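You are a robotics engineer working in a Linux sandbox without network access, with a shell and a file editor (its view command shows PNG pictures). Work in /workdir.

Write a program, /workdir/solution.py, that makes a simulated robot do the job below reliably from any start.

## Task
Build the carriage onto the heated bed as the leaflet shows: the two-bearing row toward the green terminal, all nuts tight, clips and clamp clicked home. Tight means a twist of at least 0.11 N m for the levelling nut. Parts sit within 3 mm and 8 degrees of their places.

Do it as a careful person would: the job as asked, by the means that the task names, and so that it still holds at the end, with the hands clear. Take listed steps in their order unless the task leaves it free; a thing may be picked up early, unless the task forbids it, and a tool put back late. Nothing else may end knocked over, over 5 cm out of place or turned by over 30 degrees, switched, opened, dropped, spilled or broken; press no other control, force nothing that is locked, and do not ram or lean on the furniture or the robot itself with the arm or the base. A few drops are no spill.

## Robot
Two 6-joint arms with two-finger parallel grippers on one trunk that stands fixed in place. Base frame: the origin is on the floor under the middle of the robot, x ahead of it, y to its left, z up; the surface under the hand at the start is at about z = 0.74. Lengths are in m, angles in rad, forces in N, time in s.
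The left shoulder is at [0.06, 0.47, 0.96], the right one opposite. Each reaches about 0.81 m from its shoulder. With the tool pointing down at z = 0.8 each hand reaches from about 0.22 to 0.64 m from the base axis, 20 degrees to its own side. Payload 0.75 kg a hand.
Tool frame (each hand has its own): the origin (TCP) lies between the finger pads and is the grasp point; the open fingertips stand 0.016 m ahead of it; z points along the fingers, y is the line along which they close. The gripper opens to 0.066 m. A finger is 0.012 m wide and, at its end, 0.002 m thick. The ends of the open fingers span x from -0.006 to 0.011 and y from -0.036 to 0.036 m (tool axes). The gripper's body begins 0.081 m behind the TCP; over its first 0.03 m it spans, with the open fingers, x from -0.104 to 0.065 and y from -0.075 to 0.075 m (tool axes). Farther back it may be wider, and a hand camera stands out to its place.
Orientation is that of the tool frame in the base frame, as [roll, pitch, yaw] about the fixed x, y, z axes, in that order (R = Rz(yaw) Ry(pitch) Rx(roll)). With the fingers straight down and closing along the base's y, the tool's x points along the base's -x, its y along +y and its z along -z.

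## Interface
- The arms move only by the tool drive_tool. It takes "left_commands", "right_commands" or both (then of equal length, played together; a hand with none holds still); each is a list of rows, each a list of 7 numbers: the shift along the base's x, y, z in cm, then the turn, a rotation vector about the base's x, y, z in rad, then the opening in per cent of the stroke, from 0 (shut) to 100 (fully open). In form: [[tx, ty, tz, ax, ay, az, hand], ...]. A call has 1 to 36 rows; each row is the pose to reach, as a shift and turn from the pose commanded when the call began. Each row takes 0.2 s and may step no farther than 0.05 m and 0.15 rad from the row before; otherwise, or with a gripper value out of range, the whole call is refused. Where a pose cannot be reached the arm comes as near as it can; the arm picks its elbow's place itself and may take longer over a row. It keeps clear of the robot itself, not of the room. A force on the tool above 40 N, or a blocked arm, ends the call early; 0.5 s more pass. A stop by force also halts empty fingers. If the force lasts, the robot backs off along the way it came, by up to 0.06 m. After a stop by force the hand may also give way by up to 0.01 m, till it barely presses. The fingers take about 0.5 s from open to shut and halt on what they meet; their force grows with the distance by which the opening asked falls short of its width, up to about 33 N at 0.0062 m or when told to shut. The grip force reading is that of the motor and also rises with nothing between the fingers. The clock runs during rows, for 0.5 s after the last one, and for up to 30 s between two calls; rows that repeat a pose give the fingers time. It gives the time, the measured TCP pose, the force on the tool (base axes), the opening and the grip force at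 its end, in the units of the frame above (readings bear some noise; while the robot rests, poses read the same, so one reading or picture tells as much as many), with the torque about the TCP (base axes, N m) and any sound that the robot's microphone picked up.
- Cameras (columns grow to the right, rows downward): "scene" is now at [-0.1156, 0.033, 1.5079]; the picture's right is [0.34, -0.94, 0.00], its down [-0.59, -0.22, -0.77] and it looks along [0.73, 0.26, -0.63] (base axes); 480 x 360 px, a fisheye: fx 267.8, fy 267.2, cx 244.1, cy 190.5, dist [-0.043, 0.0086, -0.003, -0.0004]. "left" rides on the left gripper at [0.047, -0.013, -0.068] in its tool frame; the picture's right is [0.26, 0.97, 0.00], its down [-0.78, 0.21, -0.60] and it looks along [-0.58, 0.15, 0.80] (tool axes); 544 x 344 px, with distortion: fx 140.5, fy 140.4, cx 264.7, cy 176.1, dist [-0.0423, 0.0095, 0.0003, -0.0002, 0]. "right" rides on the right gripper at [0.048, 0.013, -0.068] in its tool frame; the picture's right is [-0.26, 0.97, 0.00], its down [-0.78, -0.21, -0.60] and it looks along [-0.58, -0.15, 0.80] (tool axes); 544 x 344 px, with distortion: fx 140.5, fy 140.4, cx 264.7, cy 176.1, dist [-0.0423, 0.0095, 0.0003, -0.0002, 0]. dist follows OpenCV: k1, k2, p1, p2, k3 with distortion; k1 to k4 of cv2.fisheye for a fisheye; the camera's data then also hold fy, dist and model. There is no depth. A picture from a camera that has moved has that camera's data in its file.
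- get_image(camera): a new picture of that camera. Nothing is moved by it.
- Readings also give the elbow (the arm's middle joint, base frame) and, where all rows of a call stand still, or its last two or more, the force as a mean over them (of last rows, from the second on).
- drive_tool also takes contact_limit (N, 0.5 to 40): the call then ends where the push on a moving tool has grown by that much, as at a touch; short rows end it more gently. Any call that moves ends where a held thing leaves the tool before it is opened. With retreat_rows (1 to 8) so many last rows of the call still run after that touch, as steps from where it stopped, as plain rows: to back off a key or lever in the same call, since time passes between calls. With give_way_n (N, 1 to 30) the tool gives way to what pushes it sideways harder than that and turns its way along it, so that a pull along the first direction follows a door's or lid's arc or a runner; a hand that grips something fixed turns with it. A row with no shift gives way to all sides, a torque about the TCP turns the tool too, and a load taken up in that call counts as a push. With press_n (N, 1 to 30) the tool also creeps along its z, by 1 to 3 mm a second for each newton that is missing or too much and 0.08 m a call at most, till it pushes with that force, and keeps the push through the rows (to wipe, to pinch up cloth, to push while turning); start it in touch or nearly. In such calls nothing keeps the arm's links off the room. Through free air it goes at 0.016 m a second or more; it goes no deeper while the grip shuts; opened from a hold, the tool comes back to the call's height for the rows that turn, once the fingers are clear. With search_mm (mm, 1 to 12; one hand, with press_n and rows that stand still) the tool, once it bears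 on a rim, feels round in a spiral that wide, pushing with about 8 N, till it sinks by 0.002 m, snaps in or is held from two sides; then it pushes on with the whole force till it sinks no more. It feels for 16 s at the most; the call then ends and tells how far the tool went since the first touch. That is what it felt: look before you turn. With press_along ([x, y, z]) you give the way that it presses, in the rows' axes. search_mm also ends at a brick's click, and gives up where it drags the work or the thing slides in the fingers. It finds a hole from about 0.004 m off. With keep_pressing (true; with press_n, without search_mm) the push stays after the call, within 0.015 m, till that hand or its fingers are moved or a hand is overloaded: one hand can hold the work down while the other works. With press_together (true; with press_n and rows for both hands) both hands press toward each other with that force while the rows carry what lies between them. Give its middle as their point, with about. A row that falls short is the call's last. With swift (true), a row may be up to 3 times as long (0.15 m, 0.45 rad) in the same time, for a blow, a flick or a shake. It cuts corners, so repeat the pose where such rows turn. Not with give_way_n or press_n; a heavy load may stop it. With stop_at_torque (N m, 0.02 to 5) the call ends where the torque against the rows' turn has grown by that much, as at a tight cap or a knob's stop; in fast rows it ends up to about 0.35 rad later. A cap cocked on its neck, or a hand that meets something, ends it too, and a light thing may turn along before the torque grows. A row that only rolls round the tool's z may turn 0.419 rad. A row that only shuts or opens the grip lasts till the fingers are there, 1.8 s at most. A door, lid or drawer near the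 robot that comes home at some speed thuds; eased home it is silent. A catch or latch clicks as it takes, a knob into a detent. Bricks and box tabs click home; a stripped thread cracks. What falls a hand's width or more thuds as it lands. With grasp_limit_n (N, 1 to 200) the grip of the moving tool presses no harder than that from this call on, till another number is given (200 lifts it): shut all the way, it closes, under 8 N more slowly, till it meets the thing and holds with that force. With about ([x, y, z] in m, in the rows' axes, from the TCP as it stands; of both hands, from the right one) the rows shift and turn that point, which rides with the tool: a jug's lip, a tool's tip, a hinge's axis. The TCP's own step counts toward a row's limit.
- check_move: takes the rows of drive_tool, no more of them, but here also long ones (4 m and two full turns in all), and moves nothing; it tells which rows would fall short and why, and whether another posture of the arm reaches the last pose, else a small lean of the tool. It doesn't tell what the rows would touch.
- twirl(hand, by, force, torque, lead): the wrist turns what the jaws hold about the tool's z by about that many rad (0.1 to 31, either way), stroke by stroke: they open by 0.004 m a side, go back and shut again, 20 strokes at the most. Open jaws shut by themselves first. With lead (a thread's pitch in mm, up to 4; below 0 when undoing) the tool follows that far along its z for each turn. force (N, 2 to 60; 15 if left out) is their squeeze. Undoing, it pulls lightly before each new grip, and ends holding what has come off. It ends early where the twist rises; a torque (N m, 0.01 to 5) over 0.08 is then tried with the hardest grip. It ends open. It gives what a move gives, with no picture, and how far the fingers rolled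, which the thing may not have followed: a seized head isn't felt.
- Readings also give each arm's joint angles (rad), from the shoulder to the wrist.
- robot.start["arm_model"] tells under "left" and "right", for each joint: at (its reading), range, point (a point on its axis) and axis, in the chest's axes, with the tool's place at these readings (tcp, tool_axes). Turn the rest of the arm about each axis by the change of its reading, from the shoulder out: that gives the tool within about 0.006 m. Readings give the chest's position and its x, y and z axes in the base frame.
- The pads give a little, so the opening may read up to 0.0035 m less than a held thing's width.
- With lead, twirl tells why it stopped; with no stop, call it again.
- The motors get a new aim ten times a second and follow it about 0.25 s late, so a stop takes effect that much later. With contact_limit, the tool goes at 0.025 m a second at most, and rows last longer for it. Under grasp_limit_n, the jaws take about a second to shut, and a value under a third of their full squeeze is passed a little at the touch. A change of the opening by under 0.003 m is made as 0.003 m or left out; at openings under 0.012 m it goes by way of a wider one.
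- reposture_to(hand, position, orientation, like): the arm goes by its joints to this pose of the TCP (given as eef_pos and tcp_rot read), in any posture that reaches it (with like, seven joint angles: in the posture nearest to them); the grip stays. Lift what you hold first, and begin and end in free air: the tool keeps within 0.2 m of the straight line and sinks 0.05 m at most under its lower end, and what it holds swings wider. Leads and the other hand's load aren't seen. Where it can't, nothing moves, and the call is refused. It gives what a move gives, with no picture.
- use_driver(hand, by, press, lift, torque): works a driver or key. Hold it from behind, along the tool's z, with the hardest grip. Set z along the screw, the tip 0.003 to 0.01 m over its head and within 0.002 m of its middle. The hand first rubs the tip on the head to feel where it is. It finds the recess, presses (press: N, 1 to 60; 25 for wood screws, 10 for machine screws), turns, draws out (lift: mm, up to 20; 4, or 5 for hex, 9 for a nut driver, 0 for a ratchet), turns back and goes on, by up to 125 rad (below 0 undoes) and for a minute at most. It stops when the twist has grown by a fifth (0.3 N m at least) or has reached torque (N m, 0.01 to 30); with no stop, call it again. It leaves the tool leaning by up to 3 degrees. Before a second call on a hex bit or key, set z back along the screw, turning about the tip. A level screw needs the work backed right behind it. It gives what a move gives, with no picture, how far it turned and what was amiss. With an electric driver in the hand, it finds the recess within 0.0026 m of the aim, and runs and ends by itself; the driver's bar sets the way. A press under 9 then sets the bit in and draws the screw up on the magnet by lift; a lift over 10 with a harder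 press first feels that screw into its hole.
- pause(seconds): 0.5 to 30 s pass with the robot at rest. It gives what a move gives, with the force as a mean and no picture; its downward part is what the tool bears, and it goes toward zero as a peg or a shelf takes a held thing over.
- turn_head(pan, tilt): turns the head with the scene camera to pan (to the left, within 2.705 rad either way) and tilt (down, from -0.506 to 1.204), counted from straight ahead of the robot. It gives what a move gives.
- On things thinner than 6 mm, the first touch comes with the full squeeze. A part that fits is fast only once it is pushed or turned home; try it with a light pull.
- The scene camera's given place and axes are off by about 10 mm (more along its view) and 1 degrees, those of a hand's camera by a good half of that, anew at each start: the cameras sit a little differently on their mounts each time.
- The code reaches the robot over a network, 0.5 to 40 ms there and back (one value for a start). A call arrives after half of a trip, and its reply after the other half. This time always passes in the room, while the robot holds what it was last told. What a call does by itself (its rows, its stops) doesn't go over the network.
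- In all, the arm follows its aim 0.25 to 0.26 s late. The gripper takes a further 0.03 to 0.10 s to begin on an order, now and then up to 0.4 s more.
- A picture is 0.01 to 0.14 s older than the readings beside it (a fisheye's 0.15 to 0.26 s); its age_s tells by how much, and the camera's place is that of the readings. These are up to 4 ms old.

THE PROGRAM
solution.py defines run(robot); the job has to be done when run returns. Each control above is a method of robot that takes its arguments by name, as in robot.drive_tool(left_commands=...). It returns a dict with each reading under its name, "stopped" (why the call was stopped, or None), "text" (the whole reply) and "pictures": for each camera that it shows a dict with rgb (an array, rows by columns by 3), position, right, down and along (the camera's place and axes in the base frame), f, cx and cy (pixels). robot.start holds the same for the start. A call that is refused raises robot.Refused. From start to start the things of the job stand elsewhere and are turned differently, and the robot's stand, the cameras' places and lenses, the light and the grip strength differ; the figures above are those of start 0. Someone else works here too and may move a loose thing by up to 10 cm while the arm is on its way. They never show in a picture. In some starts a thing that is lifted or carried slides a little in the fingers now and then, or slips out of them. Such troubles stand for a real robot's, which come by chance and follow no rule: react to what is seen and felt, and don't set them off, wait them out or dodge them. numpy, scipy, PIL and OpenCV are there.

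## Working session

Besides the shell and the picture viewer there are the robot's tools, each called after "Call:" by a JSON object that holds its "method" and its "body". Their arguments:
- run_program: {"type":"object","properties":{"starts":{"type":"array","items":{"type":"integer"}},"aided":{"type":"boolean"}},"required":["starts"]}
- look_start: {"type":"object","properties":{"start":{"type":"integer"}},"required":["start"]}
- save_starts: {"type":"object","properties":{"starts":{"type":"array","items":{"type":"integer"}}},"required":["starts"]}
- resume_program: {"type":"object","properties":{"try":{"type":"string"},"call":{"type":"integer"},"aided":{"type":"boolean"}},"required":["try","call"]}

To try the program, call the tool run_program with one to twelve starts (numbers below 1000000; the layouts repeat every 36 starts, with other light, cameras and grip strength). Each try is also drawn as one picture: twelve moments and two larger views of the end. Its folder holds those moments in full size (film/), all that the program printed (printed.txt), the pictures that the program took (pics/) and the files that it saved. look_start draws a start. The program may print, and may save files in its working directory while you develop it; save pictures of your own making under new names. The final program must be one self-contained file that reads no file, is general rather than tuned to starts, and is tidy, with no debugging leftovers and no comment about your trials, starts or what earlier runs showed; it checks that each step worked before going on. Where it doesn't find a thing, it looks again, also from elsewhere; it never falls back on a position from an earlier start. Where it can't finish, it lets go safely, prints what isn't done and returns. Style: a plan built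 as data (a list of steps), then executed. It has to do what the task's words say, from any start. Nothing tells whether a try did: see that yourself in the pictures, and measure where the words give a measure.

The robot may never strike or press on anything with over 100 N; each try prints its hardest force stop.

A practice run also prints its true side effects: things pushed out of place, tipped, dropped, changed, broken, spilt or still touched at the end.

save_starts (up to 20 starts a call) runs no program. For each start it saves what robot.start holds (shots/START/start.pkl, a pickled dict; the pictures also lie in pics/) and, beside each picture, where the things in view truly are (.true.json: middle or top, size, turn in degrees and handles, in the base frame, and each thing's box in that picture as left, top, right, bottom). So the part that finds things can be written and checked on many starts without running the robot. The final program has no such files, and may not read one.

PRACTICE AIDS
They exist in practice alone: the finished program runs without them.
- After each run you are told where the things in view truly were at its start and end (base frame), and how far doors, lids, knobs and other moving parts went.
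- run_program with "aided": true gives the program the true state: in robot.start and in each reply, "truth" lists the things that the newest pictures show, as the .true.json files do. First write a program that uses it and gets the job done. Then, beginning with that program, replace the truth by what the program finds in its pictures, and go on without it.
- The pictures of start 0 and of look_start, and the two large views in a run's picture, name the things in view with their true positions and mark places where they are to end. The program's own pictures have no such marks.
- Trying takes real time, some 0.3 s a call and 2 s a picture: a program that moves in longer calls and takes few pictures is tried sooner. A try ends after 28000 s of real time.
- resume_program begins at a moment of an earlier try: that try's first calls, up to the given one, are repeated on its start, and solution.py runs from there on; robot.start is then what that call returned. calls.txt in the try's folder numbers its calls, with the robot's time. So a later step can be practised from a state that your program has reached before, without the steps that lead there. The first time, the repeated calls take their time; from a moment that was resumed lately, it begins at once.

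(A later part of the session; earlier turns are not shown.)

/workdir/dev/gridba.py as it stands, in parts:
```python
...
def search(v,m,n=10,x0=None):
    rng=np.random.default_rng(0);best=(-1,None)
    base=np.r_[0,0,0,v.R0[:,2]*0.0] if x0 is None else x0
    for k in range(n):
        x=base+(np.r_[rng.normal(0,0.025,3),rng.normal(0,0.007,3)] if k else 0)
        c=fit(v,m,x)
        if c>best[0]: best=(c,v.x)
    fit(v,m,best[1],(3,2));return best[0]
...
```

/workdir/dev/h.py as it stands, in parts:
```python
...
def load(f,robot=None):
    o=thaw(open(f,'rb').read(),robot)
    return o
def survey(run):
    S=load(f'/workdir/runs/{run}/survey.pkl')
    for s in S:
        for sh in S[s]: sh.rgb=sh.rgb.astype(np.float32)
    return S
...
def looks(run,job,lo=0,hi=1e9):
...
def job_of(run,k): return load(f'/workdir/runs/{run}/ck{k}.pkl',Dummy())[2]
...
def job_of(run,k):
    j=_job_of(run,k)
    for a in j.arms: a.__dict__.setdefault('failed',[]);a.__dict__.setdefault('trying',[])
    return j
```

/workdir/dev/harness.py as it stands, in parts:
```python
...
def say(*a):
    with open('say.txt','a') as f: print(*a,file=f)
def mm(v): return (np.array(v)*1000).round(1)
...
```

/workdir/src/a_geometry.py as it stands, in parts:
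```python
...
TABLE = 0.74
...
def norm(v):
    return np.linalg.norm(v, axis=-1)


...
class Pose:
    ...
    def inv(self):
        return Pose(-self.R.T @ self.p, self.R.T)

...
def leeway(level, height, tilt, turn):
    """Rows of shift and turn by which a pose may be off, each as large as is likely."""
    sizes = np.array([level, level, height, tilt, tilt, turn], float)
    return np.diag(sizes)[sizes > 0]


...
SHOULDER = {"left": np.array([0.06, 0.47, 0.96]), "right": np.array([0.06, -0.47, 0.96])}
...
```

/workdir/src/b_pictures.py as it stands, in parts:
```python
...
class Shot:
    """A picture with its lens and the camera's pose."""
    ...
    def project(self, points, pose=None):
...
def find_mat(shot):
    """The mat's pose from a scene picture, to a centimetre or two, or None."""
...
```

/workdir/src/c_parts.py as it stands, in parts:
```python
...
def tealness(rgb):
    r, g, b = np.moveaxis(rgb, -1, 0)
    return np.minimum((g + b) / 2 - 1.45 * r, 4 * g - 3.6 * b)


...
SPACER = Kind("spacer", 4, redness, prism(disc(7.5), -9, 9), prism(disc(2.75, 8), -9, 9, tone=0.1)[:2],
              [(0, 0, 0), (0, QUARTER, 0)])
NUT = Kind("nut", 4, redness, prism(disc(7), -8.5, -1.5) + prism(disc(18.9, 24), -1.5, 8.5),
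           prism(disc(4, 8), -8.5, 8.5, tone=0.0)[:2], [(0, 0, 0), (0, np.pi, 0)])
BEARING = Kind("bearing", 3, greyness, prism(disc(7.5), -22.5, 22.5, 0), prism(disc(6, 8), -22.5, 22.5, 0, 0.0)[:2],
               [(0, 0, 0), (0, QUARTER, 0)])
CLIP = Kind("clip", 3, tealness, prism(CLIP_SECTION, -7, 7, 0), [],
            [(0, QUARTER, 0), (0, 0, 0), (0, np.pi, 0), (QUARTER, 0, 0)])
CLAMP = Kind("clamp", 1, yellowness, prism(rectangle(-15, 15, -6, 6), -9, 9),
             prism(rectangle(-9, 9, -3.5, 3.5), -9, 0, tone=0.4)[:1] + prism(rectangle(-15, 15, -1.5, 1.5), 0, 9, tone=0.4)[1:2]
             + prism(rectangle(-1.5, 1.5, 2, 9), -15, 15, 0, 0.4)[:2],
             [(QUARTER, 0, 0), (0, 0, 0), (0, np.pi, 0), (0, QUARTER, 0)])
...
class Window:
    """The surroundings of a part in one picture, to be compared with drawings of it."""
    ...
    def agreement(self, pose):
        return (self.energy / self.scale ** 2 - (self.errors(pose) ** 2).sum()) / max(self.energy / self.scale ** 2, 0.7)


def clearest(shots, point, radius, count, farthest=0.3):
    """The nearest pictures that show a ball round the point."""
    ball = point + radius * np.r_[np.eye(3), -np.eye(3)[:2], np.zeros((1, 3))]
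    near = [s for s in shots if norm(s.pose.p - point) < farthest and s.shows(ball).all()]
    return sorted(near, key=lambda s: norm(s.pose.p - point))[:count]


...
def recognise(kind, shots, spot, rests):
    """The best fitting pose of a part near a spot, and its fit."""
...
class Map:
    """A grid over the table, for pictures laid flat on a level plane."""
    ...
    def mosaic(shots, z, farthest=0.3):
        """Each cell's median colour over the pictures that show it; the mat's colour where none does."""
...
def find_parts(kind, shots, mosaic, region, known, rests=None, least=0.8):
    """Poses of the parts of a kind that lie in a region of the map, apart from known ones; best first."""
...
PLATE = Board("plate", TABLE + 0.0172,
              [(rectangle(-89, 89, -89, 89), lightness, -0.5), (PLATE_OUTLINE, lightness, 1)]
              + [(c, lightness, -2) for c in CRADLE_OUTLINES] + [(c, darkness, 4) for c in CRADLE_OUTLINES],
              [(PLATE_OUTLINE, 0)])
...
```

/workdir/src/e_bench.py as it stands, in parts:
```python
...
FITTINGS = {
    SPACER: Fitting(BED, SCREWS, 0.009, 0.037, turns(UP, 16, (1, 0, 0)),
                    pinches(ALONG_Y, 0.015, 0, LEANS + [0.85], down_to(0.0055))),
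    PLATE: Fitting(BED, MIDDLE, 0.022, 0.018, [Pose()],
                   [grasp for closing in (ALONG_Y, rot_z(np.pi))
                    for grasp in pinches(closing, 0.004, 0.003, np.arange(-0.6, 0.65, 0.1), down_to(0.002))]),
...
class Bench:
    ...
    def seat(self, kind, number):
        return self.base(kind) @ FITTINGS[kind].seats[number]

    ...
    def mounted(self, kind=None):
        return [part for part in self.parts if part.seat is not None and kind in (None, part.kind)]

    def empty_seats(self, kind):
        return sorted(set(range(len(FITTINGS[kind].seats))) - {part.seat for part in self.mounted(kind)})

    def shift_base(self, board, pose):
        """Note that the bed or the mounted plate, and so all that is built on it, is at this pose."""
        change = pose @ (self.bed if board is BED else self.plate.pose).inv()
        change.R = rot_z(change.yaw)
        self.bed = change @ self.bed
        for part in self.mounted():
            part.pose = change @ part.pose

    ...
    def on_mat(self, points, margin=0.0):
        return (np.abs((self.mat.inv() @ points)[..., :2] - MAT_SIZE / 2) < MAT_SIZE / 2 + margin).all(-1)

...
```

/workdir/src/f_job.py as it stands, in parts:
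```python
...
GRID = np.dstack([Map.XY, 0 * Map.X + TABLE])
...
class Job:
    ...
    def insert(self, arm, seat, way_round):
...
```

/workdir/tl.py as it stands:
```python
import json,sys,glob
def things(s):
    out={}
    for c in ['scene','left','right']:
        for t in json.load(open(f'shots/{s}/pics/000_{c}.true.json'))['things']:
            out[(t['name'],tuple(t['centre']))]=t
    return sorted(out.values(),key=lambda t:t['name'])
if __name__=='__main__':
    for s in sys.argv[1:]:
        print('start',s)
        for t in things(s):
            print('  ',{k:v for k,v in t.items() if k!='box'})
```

```bash
cd /workdir; grep "^stock clip\|^mat" runs/044_start2/say.txt | cut -c1-200 | head -5; dev/lg 044_start7 360 403 125 | awk '!/tap/ || (++n%3==1)'; dev/lg 044_start7 490 500 130; grep "^stock nut" runs/044_start9/say.txt | cut -c1-200; grep "^mat\|^haul" runs/044_start9/say.txt
```

```text
mat [ 0.2979 -0.2503  0.74  ] 0.0016722303252345696 0.9884361233480177
stock clip 3 [(0.97, 623.8, -113.0, 'T[-3  0  0]t90')]
stock clip 3 [(0.97, 623.4, -112.9, 'T[-2  0  0]t90')]
stock clip 2 []
stock clip 2 []
 [365] base bed 2.4 [17. 6.] 0.57 [0.4 0. 0.] -0.13 T[3 -10 17]
 [366] hold nut 0.95 [0. -0.1 0.3] w 0.0387 T[4 -1 -2]t1
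 [369] tap [-0.2 -2.1] h 11.2 xy [2.3 -1.7] F 5.8 G[3 8 9] t1 y-53
 [372] tap [-0.6 -2.1] h 11.3 xy [2.7 -2.4] F 5.5 G[3 7 9] t1 y-53
 [375] low h 4.2 F 6.0 G[-2 10 2] t0 y-52
 [377] tap [-0.5 -2.3] h 5.1 xy [-2.3 -0.2] F 0.8 G[-2 10 3] t1 y-53
 [378] low h 4.0 F 5.6 G[-3 10 2] t0 y-53
 [387] base bed 2.4 [16. 7.] 0.65 [-1.1 -4.6 0.] -0.24 T[4 -6 17]
 [388] hold nut 0.94 [-0. -0.1 0.3] w 0.0387 T[5 0 -2]
 [392] tap [-1.4 -2.4] h 10.2 xy [1.4 -4.2] F 7.5 G[1 1 8] t1 y-53
 [395] tap [-1.7 1.2] h 8.2 xy [-1.2 3.4] F 0.2 G[-1 9 6] t0 y-53
 [398] low h 4.3 F 5.0 G[-1 10 2] t0 y-53
 [400] tap [-0.8 1.1] h 4.5 xy [-1.1 3.] F 1.2 G[-1 9 2] t0 y-53
 [401] low h 4.4 F 4.6 G[-1 9 2] t0 y-53
TROUBLE [402] put on nut 4: a nut did not go onto its seat
 [499] base bed 2.4 [9. 0.] 0.0 [0. 0. 0.] 0.0 T[4 -1 17]
TROUBLE [499] put on nut 4: the bed is no longer where it was
stock nut 4 [(1.0, 675.3, -222.4, 'T[0 3 0]'), (1.0, 663.4, -140.8, 'T[0 4 0]'), (0.99, 391.4, -182.3, 'T[0 1 0]'), (0.99, 530.0, -117.4, 'T[-1  2  0]')]
stock nut 2 [(1.0, 675.1, -222.5, 'T[0 3 0]'), (0.99, 679.2, -47.6, 'T[-2  4  0]'), (0.8, 223.4, 0.4, 'T[26 -2 31]')]
stock nut 1 [(0.99, 679.1, -47.5, 'T[-2  4  0]')]
stock nut 1 [(0.99, 679.0, -47.6, 'T[-2  4  0]')]
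stock nut 1 [(0.99, 679.2, -47.7, 'T[-2  4  0]')]
mat [ 0.246  -0.2004  0.74  ] -0.006976241378102013 0.9928453494771602
haul [330.  60. 743.] -96.0 [-0.65, -0.25]
```

```bash
cd /workdir; dev/lg 044_start8 622 1175 120 | awk '!/tap/ || (++n%4==1)' | grep -v "joint route"; grep "^stock bear" runs/044_start8/say.txt | cut -c1-200 | head -7
```

```text
 [627] base plate 1.2 [25. 17.] 0.95 [-1.3 1.7 0.] -1.55 T[-3 -4 5]
 [628] hold bearing 0.95 [0. -0. 1.6] w 0.0441 T[-3 -4 -1]t90
 [631] tap [0. 0.] h 0.5 xy [-0.4 0.5] F 2.2 G[0 1 1] t90 y-175
 ! 633 stopped in row 3 (right hand): the held thing left the tool
TROUBLE [633] lay in bearing 1: stopped in row 3 (right hand): the held thing left the tool
[708] take bearing right [308.8 -209.9 752.] 0.07 leans 0.0 -0.2
 [711] hover 0.84 [-1.4 -0.3 0.] T[-3 -3 0]t90
 rack 0.88 [-1.2 -0.2 0.] T[-4 -3 0]t90
 [712] down r miss [-1.5 1.3 -0.8] 0.5 F [1.9 0.1 2.6] w 0.06
 [713] down r miss [-0.5 0.1 -0.1] 0.3 F [1.8 0. 3.] w 0.06
 [720] base plate 1.2 [27. 19.] 0.96 [0.2 0.1 0.] 0.07 T[-3 -4 5]
 [721] hold bearing 0.91 [0.5 -0.3 1.] w 0.0441 T[-2 -4 -1]t89
TROUBLE [725] lay in bearing 1: the hand is held off the seat of a bearing
 [736] set down r miss [0.4 0.2 -0.3] 0.1 F [1.4 0.6 3.1] w 0.0441
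[808] take bearing right [308.1 -210.1 752.] 0.08 leans 0.0 -0.2
 [811] hover 0.87 [-1. 0. 0.] T[-3 -3 0]t90
 rack 0.92 [-0.5 -0.2 0.] T[-4 -3 0]t90
 [812] down r miss [-0.8 -0.1 -1.6] 0.3 F [2.8 0.4 3.2] w 0.06
 [819] base plate 1.2 [28. 8.] 0.79 [-0.7 -0.1 0.] 0.26 T[-3 -4 5]
 [820] hold bearing 0.92 [-0.1 0.5 -0.9] w 0.0441 T[-3 -4 1]t90
 [824] tap [-0.8 -0.9] h 3.4 xy [-0.6 -0.7] F 1.2 G[-1 -1 4] t90 y5
 [828] seated bearing 0.84 [-0.2 -0.4 0.] G[0 -2 1] t90 y2
== 16 lay in bearing 2 call 828 t 1219 real 2684
[828] take bearing right [270. -226.5 752.] 0.09 leans 0.0 -0.2
 [831] hover 0.91 [-0.7 0.7 0.] T[-3 -3 0]t90
 rack 0.88 [-0. 0.5 0.] T[-4 -3 0]t90
 [832] down r miss [0.5 0.5 -0.9] 0.7 F [0.6 0.4 2.1] w 0.06
 [836] base plate 0 [10. 15.] 1.0 [0.1 0.1 0.] -0.07 T[-3 -4 5]
 [837] hold bearing 0.89 [0.8 -0.8 1.3] w 0.0441 T[-4 -2 -1]t90
 [842] tap [-2. -1.1] h 13.0 xy [3.8 2.3] F 12.9 G[0 2 1] t90 y-176
 [846] tap [-2.5 -2.5] h 10.3 xy [1.3 0.3] F 10.6 G[0 2 1] t90 y-177
 [849] base plate 0 [10. 15.] 1.0 [0.1 0.3 0.] -0.08 T[-2 -3 5]
 [850] hold bearing 0.91 [0.8 1.7 0.2] w 0.0441 T[-5 -5 5]t90
 [855] tap [-1.5 -3.2] h 10.1 xy [2.5 -1.6] F 8.9 G[0 2 1] t90 y-177
 [859] tap [-3.1 -1.1] h 10.1 xy [1.3 -0.1] F 10.1 G[0 2 1] t90 y-178
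 [862] base plate 0 [10. 15.] 1.0 [0.2 0.4 0.] -0.03 T[-2 -4 5]
 [863] hold bearing 0.91 [0.7 -0.1 -0.] w 0.0441 T[-4 -3 6]t90
 [868] tap [-1.8 -3.3] h 10.1 xy [1.3 -1.9] F 10.4 G[0 1 1] t90 y-178
 [872] tap [-2.6 -1.3] h 9.1 xy [-2.2 0.6] F 12.2 G[0 1 1] t90 y-177
TROUBLE [873] lay in bearing 2: a bearing did not go onto its seat
 [884] set down r miss [0.7 -0.2 1.2] 0.3 F [1.7 0.9 3.1] w 0.0441
[956] take bearing right [270.4 -226.3 752.] 0.28 leans 0.0 0.2
 [959] hover 0.9 [-1.1 -0.4 0.] T[-4 -2 0]t90
 rack 0.88 [-0.2 0.2 0.] T[-5 -3 0]t90
 [960] down r miss [-0.4 0.4 -0.3] 0.5 F [1.4 0.4 3.3] w 0.06
 [964] base plate 0 [13. 14.] 0.85 [-0.8 -0. 0.] 0.27 T[-2 -4 5]
 [965] hold bearing 0.91 [-1.9 -0.1 -0.2] w 0.0441 T[0 -3 0]t90
 [970] tap [-2. -1.3] h 12.2 xy [7.2 1.3] F 10.5 G[0 1 1] t90 y-177
TROUBLE [970] lay in bearing 2: the hand is held off the seat of a bearing
 [981] set down r miss [-0.6 0.7 -0.7] 0.2 F [1.3 -0.3 2.3] w 0.0441
[1053] take bearing right [269.1 -227.4 752.] 0.28 leans 0.0 0.2
 [1056] hover 0.91 [0.3 0.3 0.] T[-3 -3 0]t90
 rack 0.88 [0.3 0.4 0.] T[-3 -3 0]t90
 [1057] down r miss [-0. -1.4 -1.9] 0.3 F [1.8 0.4 2.6] w 0.06
 [1058] down r miss [0.4 -0.2 -0.5] 0.5 F [0.5 1. 2.8] w 0.06
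 [1062] base plate 0 [14. 8.] 0.91 [0.3 0.1 0.] 0.18 T[-3 -4 5]
 [1063] hold bearing 0.91 [-1. -0.1 0.6] w 0.0441 T[-1 -3 1]t90
TROUBLE [1066] lay in bearing 2: the hand is held off the seat of a bearing
 [1077] set down r miss [-0.6 -1.1 0.] 0.1 F [2. 0. 3.4] w 0.0441
[1149] take bearing right [269.4 -226.2 752.] 0.3 leans 0.0 0.0
 [1152] hover 0.91 [0.3 0.1 0.] T[-4 -3 0]t90
 rack 0.88 [0.4 -0.3 0.] T[-4 -3 0]t90
 [1153] down r miss [0. -0.6 0.4] 0.3 F [1.3 -0.1 2.9] w 0.06
 [1160] base plate 1.2 [23. 20.] 0.93 [-0.7 0.1 0.] -0.01 T[-2 -4 5]
 [1161] hold bearing 0.91 [0.3 0.3 0.3] w 0.0441 T[-4 -4 0]t90
 [1167] seated bearing 0.82 [-1. -0.7 0.] G[-2 0 1] t90 y-178
== 17 lay in bearing 3 call 1167 t 1711 real 3314
[1167] take bearing right [344.4 -197. 752.] 0.47 leans 0.0 -0.2
 [1170] hover 0.53 [6.5 2.9 0.] T[50 151 25]t90
 rack 1.0 [-1.7 1.4 0.] T[58 153 25]t90
 [1171] down r miss [-1.2 -0.7 -2.5] 0.1 F [1. -0.2 2.3] w 0.06
 [1172] down r miss [0.1 -0.1 -0.9] 0.4 F [1. 1.1 3.] w 0.06
 [1173] bad grip r miss [1.8 0.9 1.1] 0.2 F [-0.7 -2.1 2.] w 0.0
TROUBLE [1173] lay in bearing 3: the grip on a bearing failed
stock bearing 3 [(0.91, 272.1, -225.3, 'T[-4 -3  0]t90'), (0.91, 346.7, -193.2, 'T[-5 -4  0]t90'), (0.88, 310.2, -208.9, 'T[-5 -3  0]t90')]
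stock bearing 3 [(0.92, 270.3, -226.3, 'T[-3 -3  0]t90'), (0.88, 308.8, -209.9, 'T[-5 -3  0]t90'), (-0.32, 345.6, -196.3, 'T[-42 -17   0]t90')]
stock bearing 3 [(0.92, 270.0, -226.5, 'T[-3 -2  0]t90'), (0.88, 308.1, -210.1, 'T[-4 -3  0]t90'), (-0.4, 344.9, -196.7, 'T[-41 -16   0]t90')]
stock bearing 2 [(0.92, 270.4, -226.3, 'T[-5 -3  0]t90'), (-0.36, 345.2, -195.9, 'T[-80 -33   0]t90'), (-1.01, 307.7, -212.3, 'T[-43 -17   0]t90')]
stock bearing 2 [(0.91, 269.1, -227.4, 'T[-3 -3  0]t90'), (-0.5, 343.5, -197.5, 'T[-77 -32   0]t90'), (-1.1, 307.1, -213.0, 'T[-41 -17   0]t90')]
stock bearing 2 [(0.92, 269.4, -226.2, 'T[-3 -3  0]t90'), (-0.33, 344.4, -197.0, 'T[-78 -32   0]t90'), (-1.17, 307.6, -212.8, 'T[-42 -16   0]t90')]
stock bearing 1 [(0.09, 268.0, -228.7, 'T[ 72 213  25]t90'), (-0.54, 343.9, -196.9, 'T[ 57 154  25]t90'), (-1.33, 307.3, -212.2, 'T[ 94 169  25]t90')]
```

```bash
cd /workdir; cat > /tmp/a.py <<'E'
import sys;sys.path.insert(0,'/workdir/dev')
from h import *
from tl import things
out=[]
for st in range(36):
    S=pickle.load(open(f'/workdir/shots/{st}/start.pkl','rb'));mat=find_mat(Shot(S['pictures']['scene']))
    for t in things(st):
        if any(t['name'].endswith(k) for k in('silicone spacer','levelling nut','bearing clip','belt clamp')):
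            p=mat.inv()@np.array(t['centre']);d=min(norm((np.array(t['centre'])-s)[:2]) for s in SHOULDER.values())
            if p[0]<0 or p[0]>0.39 or p[1]<-0.03 or p[1]>0.6 or d>0.69: out.append(f"{st}{t['name'].split()[1][:4]}({p[0]*1000:.0f},{p[1]*1000:.0f})"+(f'd{d*1000:.0f}' if d>0.69 else ''))
print(' '.join(out))
job=job_of('044_start2',1);b=job.bench;S=sum(survey('044_start2').values(),[])
mos,seen=Map.mosaic(S,TABLE+0.01);mos[~seen]=0
im=mos.clip(0,255).astype(np.uint8)[::-1,::-1]
cv2.imwrite('/tmp/m.png',cv2.resize(im,None,fx=2,fy=2)[...,::-1])
for p in([0.288,-0.178],[0.655,-0.336]):
    print(len(clearest(S,np.r_[p,0.747],0.7*CLIP.radius,4)),recognise(CLIP,S,np.array(p),CLIP.rests[:1])[1])
E
python3 /tmp/a.py
```

```text
1nut(353,-37) 2clip(377,-98) 3nut(313,-66) 4nut(333,-50) 6nut(422,13) 7nut(467,-6)d697 9clip(77,-36) 9nut(427,-39) 9nut(415,43) 10clip(406,-21) 12clip(-1,200) 12nut(344,-41) 13nut(340,35)d714 13spac(-3,528) 14nut(327,-50) 16nut(424,35) 17spac(-3,474) 18nut(419,-5) 21clip(414,129) 21nut(470,79)d707 22spac(343,226)d705 23clip(-2,450) 24spac(-5,465) 25nut(409,15)d692 26spac(378,333)d712 28clip(413,21) 32clip(283,-30) 32nut(398,-4) 32nut(209,-38) 33clip(92,-31) 34clip(49,-33) 35nut(423,16)d708 35spac(-7,505)
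4 0.9043365136228015
0 0.0
```

View /tmp/m.png

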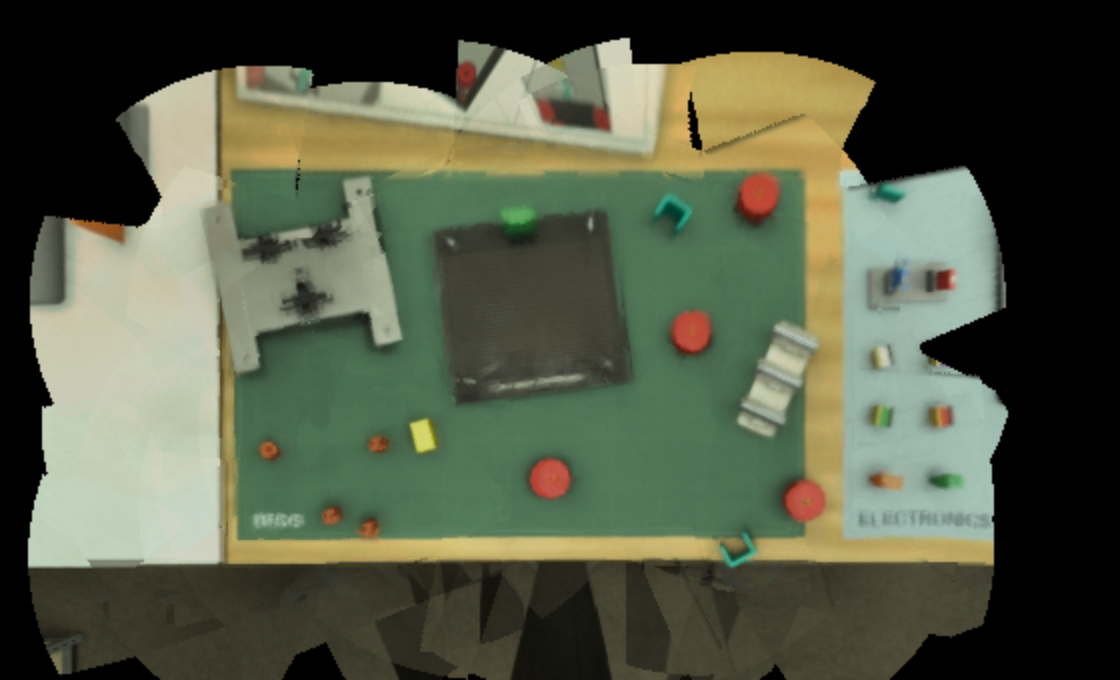

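```bash
cd /workdir; cat > dev/st.py <<'E'
import re,glob,sys,collections,numpy as np
R=sys.argv[1];c=collections.defaultdict(list);big=[];seat=collections.defaultdict(list);base=[];hov=collections.defaultdict(list)
for f in sorted(glob.glob(f'/workdir/runs/{R}_*/say.txt')):
    k=None;n=0;st=f.split('start')[1].split('/')[0]
    for l in open(f):
        m=re.search(r'\[(\d+)\] hold (\w+) (\S+) \[(.*?)\]',l)
        if m:
            if k!=m[2]: n=0
            k=m[2];v=np.array(m[4].split(),float)
            if np.linalg.norm(v)>2.2 or float(m[3])<0.75: big.append(f'{st}:{m[1]}{k}{m[3]}{v.round().astype(int)}'.replace('  ',' '))
        if ' take ' in l: n=0;tk=l.split()[2]
        if ' tap ' in l: n+=1
        m=re.search(r'seated (\w+) (\S+)',l)
        if m:
            seat[m[1]].append(float(m[2]))
            if k: c[k].append(n);k=None
        m=re.search(r'hover (\S+)',l)
        if m: hov[tk].append(float(m[1]))
for k in c: print(k,'taps',dict(sorted(collections.Counter(c[k]).items())),'seated',sorted(seat[k])[:4],'hover',sorted(hov[k])[:4])
print(*big)
E
python3 dev/st.py 044; sed -n 631,634p runs/044_start8/calls.txt; awk '/^== 20/,0' runs/044_start5/say.txt | sed 's/  */ /g; s/\[ /[/g; s/ \]/]/g' | cut -c1-120 | grep -v "joint route\|down" | head -50
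```

```text
spacer taps {1: 18, 2: 12, 3: 1, 7: 1} seated [0.8, 0.82, 0.82, 0.84] hover [0.0, 0.0, 0.95, 0.95]
plate taps {1: 8} seated [0.53, 0.57, 0.58, 0.64] hover [0.77, 0.86, 0.88, 0.91]
nut taps {1: 16, 2: 7, 3: 3, 4: 1, 5: 2, 10: 1} seated [0.97, 0.97, 0.97, 0.97] hover [0.0, -0.0, 0.0, 0.97]
bearing taps {1: 10, 2: 3, 3: 3, 5: 1} seated [0.32, 0.33, 0.43, 0.44] hover [-0.8, -0.41, 0.43, 0.53]
clip taps {1: 3, 2: 3, 3: 1, 4: 3, 5: 2, 9: 1} seated [0.95, 0.96, 0.96, 0.96] hover [0.96, 0.97, 0.97, 0.97]
clamp taps {1: 2, 2: 2} seated [0.94, 0.94, 0.95, 0.95] hover [0.88, 0.96, 0.97, 0.97]
1:386nut0.98[2 0 1] 13:865bearing0.92[ 0 2 -1] 3:719bearing0.9[ 2 -2 0] 7:245plate0.7[0 0 0] 7:312nut0.99[-2 -2 1]
631 941.4 s drive_tool
632 942.4 s drive_tool
633 943.9 s drive_tool
634 945.0 s drive_tool
== 20 click home clip 3 call 736 t 1213 real 2492
[738] take clip right [521.1 -188.9 747.] 1.64 leans -0.0 -0.0
 [741] hover 0.99 [0.4 0.4 0.] T[-6 -4 0]t90
[749] take clip right [509.2 -150.3 747.] 0.74 leans 0.72 -0.85
 [752] hover 0.98 [-0.1 0.5 0.] T[-5 -4 0]t90
 [761] base plate 1.2 [8. 21.] 1.0 [0.7 -0.4 0.] 0.12 T[-5 -4 5]
 [762] hold clip 0.99 [0.1 -0.6 -0.8] w 0.0285 T[-5 -3 1]
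 [765] tap [0. 0.] h 6.6 xy [0.2 -0.6] F 7.6 G[0 0 8] t0 y-90
 [766] tap [-0.5 1.1] h 8.5 xy [-0.6 0.5] F 8.5 G[0 1 10] t0 y-90
 [767] tap [0.7 1.2] h 9.4 xy [0.8 3.5] F 6.6 G[1 4 10] t1 y-91
 [768] tap [0.7 0.5] h 8.6 xy [0.8 0.3] F 8.7 G[1 1 10] t0 y-91
 [769] tap [-1.3 -1.] h 4.5 xy [-0.8 -1.3] F 1.4 G[0 -1 6] t0 y-91
 [770] low h 0.8 F 3.2 G[0 0 2] t0 y-91
 [771] press F 6.8 [418.2 19.5 789.7] 
 [772] press F 11.1 [418.4 19.5 789.6] 
 [773] press F 14.6 [418.5 19.4 789.4] 
 [774] press F 18.9 [418.5 19.3 789.4] 
 ! 775 None snap False
 [775] press F 23.9 [418.9 19.1 788.5] snap
 [779] seated clip 0.99 [-0.3 -0.6 0.] G[-1 -1 1] t0 y-91
== 21 click home the belt clamp call 779 t 1290 real 2610
inspect [[0.9862, 0.9862], [0.9905, 0.9923]] [-180, 0]
[785] take clamp right [460.4 -209.5 746.] 2.02 leans 0.85 -0.72
 [790] hover 0.99 [0.2 1.3 0.] T[-5 -4 0]t90
[799] take clamp right [459.5 -149.4 749.] 0.31 leans -0.2 -0.2
 [802] hover 0.99 [1. 0.9 0.] T[-4 -4 0]
 [810] base plate 1.2 [10. 22.] 0.81 [-0.4 0.5 0.] 0.01 T[-4 -4 5]
 [811] hold clamp 0.96 [0.1 0.3 -0.4] w 0.0293 T[-5 -4 1]
 [814] tap [0. 0.] h 3.9 xy [0.9 0.8] F 3.5 G[0 1 4] t0 y-90
 [815] tap [-0.8 -0.8] h 2.1 xy [0.1 0.1] F -0.1 G[-1 0 3] t0 y-90
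 [816] press F 6.4 [383.5 5. 791.7] 
 [817] press F 11.4 [383.6 5.1 791.7] 
 ! 818 None snap False
 [818] press F 17.0 [383.7 5. 790.8] snap
 [822] seated clamp 0.95 [0.2 -0.3 0.] G[0 1 1] t0 y-91
== 22 check the carriage call 822 t 1391 real 2723
 [834] seated plate 0.64 [0.2 -0.1 0.1] G[0 1 5] t0 y-91
 [834] seated nut 0.99 [-0.3 -0.7 0.] G[0 1 -5] t0 y111
 [834] seated nut 0.97 [0.5 -1. 0.] G[0 0 -5] t0 y-110
 [834] seated nut 0.98 [0.1 -0.9 0.] G[1 1 -5] t0 y-74
 [834] seated nut 0.97 [0.5 -0.6 0.] G[1 0 -5] t0 y28
 [834] seated clip 0.95 [0.2 0.7 0.] G[0 3 1] t0 y89
 [834] seated clip 0.97 [-0.3 -0.2 0.] G[0 1 1] t0 y89
 [834] seated clip 0.96 [0.2 -1.3 0.] G[-1 1 1] t0 y-91
 [834] seated clamp 0.94 [-0.2 -0.2 0.] G[0 1 1] t0 y-91
 [834] seated bearing 0.32 [-0.2 0.1 0.] G[-1 1 1] t90 y-1
 [834] seated bearing 0.56 [-0.7 0.2 0.] G[0 2 1] t90 y0
 [834] seated bearing 0.54 [0.2 -1.5 0.] G[-1 1 1] t90 y-1
END call 834 t 1419 real 2754
```

```bash
cd /workdir; cat > /tmp/a.py <<'E'
import sys;sys.path.insert(0,'/workdir/dev')
from h import *
for run,k,lo,hi in (('044_start8',15,636,708),('044_start8',16,885,956),('044_start8',17,1180,1250),('044_start2',19,720,792),('044_start7',10,415,495),('044_start9',9,285,360),('044_start5',22,823,835),('044_start1',22,920,950),('044_start3',1,80,152)):
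    job=job_of(run,k);b=job.bench;S=list(looks(run,job,lo,hi).values())
    if b.mounted(PLATE):
        pose,sh=PLATE.fit(S,b.plate.pose,leeway(0.005,0,0,0.05));b.shift_base(PLATE,pose)
    else: sh=0
    out=[run[4:],len(S),round(sh,2)]
    for kind in (NUT,BEARING,CLIP,CLAMP) if b.mounted(PLATE) else (SPACER,):
        out.append(kind.name[:4])
        for seat in range(len(FITTINGS[kind].seats)):
            pose=b.seat(kind,seat);s=clearest(S,pose.p,0.7*kind.radius,4)
            f,fit=kind.fit(s,pose,leeway(0.003,0.002,0,0))
            out.append(f"{'*' if seat not in b.empty_seats(kind) else ''}{fit:.2f}/{1000*norm((f.p-pose.p)[:2]):.0f},{1000*(f.p-pose.p)[2]:.0f}")
    print(*out)
job=job_of('044_start2',1);b=job.bench;S=sum(survey('044_start2').values(),[])
mos,seen=Map.mosaic(S,TABLE+0.01)
blobs=cv2.GaussianBlur(np.clip(CLIP.colour(mos),0,30),(0,0),0.55*CLIP.radius/Map.STEP)
for p in([0.288,-0.178],[0.655,-0.336],[0.624,-0.113]): print(blobs[norm(Map.XY-p)<0.015].max())
E
python3 /tmp/a.py
```

```text
start8 32 0.72 nut *0.99/1,-5 *0.99/1,-4 *0.99/1,-4 *0.99/1,-5 bear 0.44/2,-7 0.47/1,-6 0.88/0,-2 clip 0.00/0,0 0.00/0,0 0.00/0,0 clam 0.00/0,0
start8 32 0.67 nut *0.99/1,-5 *0.99/1,-5 *0.99/1,-5 *0.99/1,-4 bear *0.88/2,0 0.49/1,-6 0.89/0,-1 clip 0.00/0,0 0.00/0,0 0.00/0,0 clam 0.00/0,0
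start8 32 0.71 nut *0.99/1,-5 *0.99/1,-5 *0.99/0,-5 *0.99/1,-4 bear *0.88/2,0 *0.87/0,-1 0.89/1,-1 clip 0.00/0,0 0.00/0,0 0.00/0,0 clam 0.00/0,0
start2 32 0.7 nut *0.98/1,-4 *0.99/1,-5 *0.99/1,-4 *0.99/1,-5 bear *0.47/1,-1 *0.90/1,-1 *0.89/0,-0 clip *0.99/1,-0 0.00/0,0 0.00/0,0 clam 0.00/0,0
start7 34 0.65 nut *0.99/1,-1 *0.99/1,-1 *0.99/1,-0 0.00/4,7 bear 0.47/4,-9 0.52/3,-8 0.55/1,-3 clip 0.00/0,0 0.00/0,0 0.00/0,0 clam 0.00/0,0
start9 32 0.71 nut 0.00/0,0 *0.99/1,-0 *0.99/0,0 0.00/0,0 bear 0.56/0,-7 0.57/1,-7 0.51/3,-2 clip 0.00/0,0 0.00/0,0 0.00/0,0 clam 0.00/0,0
start5 4 0.64 nut *0.98/1,-5 *0.97/1,-5 *0.99/2,-4 *0.99/1,-4 bear *0.61/1,-1 *0.68/2,0 *0.35/0,-1 clip *0.96/1,-0 *0.97/1,-1 *0.98/0,-1 clam *0.94/0,-0
start1 5 0.56 nut *0.99/1,-4 *0.97/1,-1 *0.96/1,-4 *0.99/1,-5 bear *0.58/1,-2 *0.58/1,-1 *0.37/1,-0 clip *0.98/1,-0 *0.97/1,-0 *0.98/0,-0 clam *0.96/0,0
start3 32 0 spac 0.00/0,0 0.00/0,0 0.00/0,0 0.00/0,0
7.9774227
9.501298
18.547525
```

```bash
cd /workdir; cat > /tmp/a.py <<'E'
import sys;sys.path.insert(0,'/workdir/dev')
from h import *
job=job_of('044_start2',1);b=job.bench;S=sum(survey('044_start2').values(),[])
mos,seen=Map.mosaic(S,TABLE+0.01)
for p,f in find_parts(CLIP,S,mos,b.on_mat(GRID,0.2),[],None,-1): print(mm(p.p),round(np.degrees(p.yaw)),round(f,2))
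pose,f=recognise(CLIP,S,np.array([0.288,-0.178]),CLIP.rests[:1]);print(mm(pose.p),f)
ims=[]
for s in clearest(S,pose.p,0.7*CLIP.radius,4):
    w=Window(CLIP,s,pose,0.7,0.012);print(w.agreement(pose),w.shown,norm(s.pose.p-pose.p))
    c=s.project(pose.p).astype(int);cut=np.s_[max(0,c[1]-30):max(0,c[1]-30)+60,max(0,c[0]-30):max(0,c[0]-30)+60]
    a=np.zeros((60,60,3));r=s.rgb[cut];a[:r.shape[0],:r.shape[1]]=r
    ims.append(np.vstack([a,np.repeat((tealness(a)*5).clip(0,255)[...,None],3,2)]))
cv2.imwrite('/tmp/m.png',cv2.resize(np.hstack(ims).clip(0,255).astype(np.uint8),None,fx=3,fy=3)[...,::-1])
E
python3 /tmp/a.py
```

```text
[ 623.8 -113.   747. ] -35 0.97
[ 640.3 -327.2  747. ] -34 0.84
[ 286.  -178.2  747. ] -150 0.7
[619.9  40.7 747. ] -178 0.64
[ 609.2 -128.8  747. ] 51 0.55
[632.6 -92.5 747. ] -119 0.46
[ 290.4 -178.8  747. ] 0.9043365136228015
0.9431491253708445 1.0 0.17874056562765295
0.9279029333281434 1.0 0.1859614920749137
0.8615272392982495 1.0 0.19932337369681752
0.8807592860293298 1.0 0.2067499384641191
```

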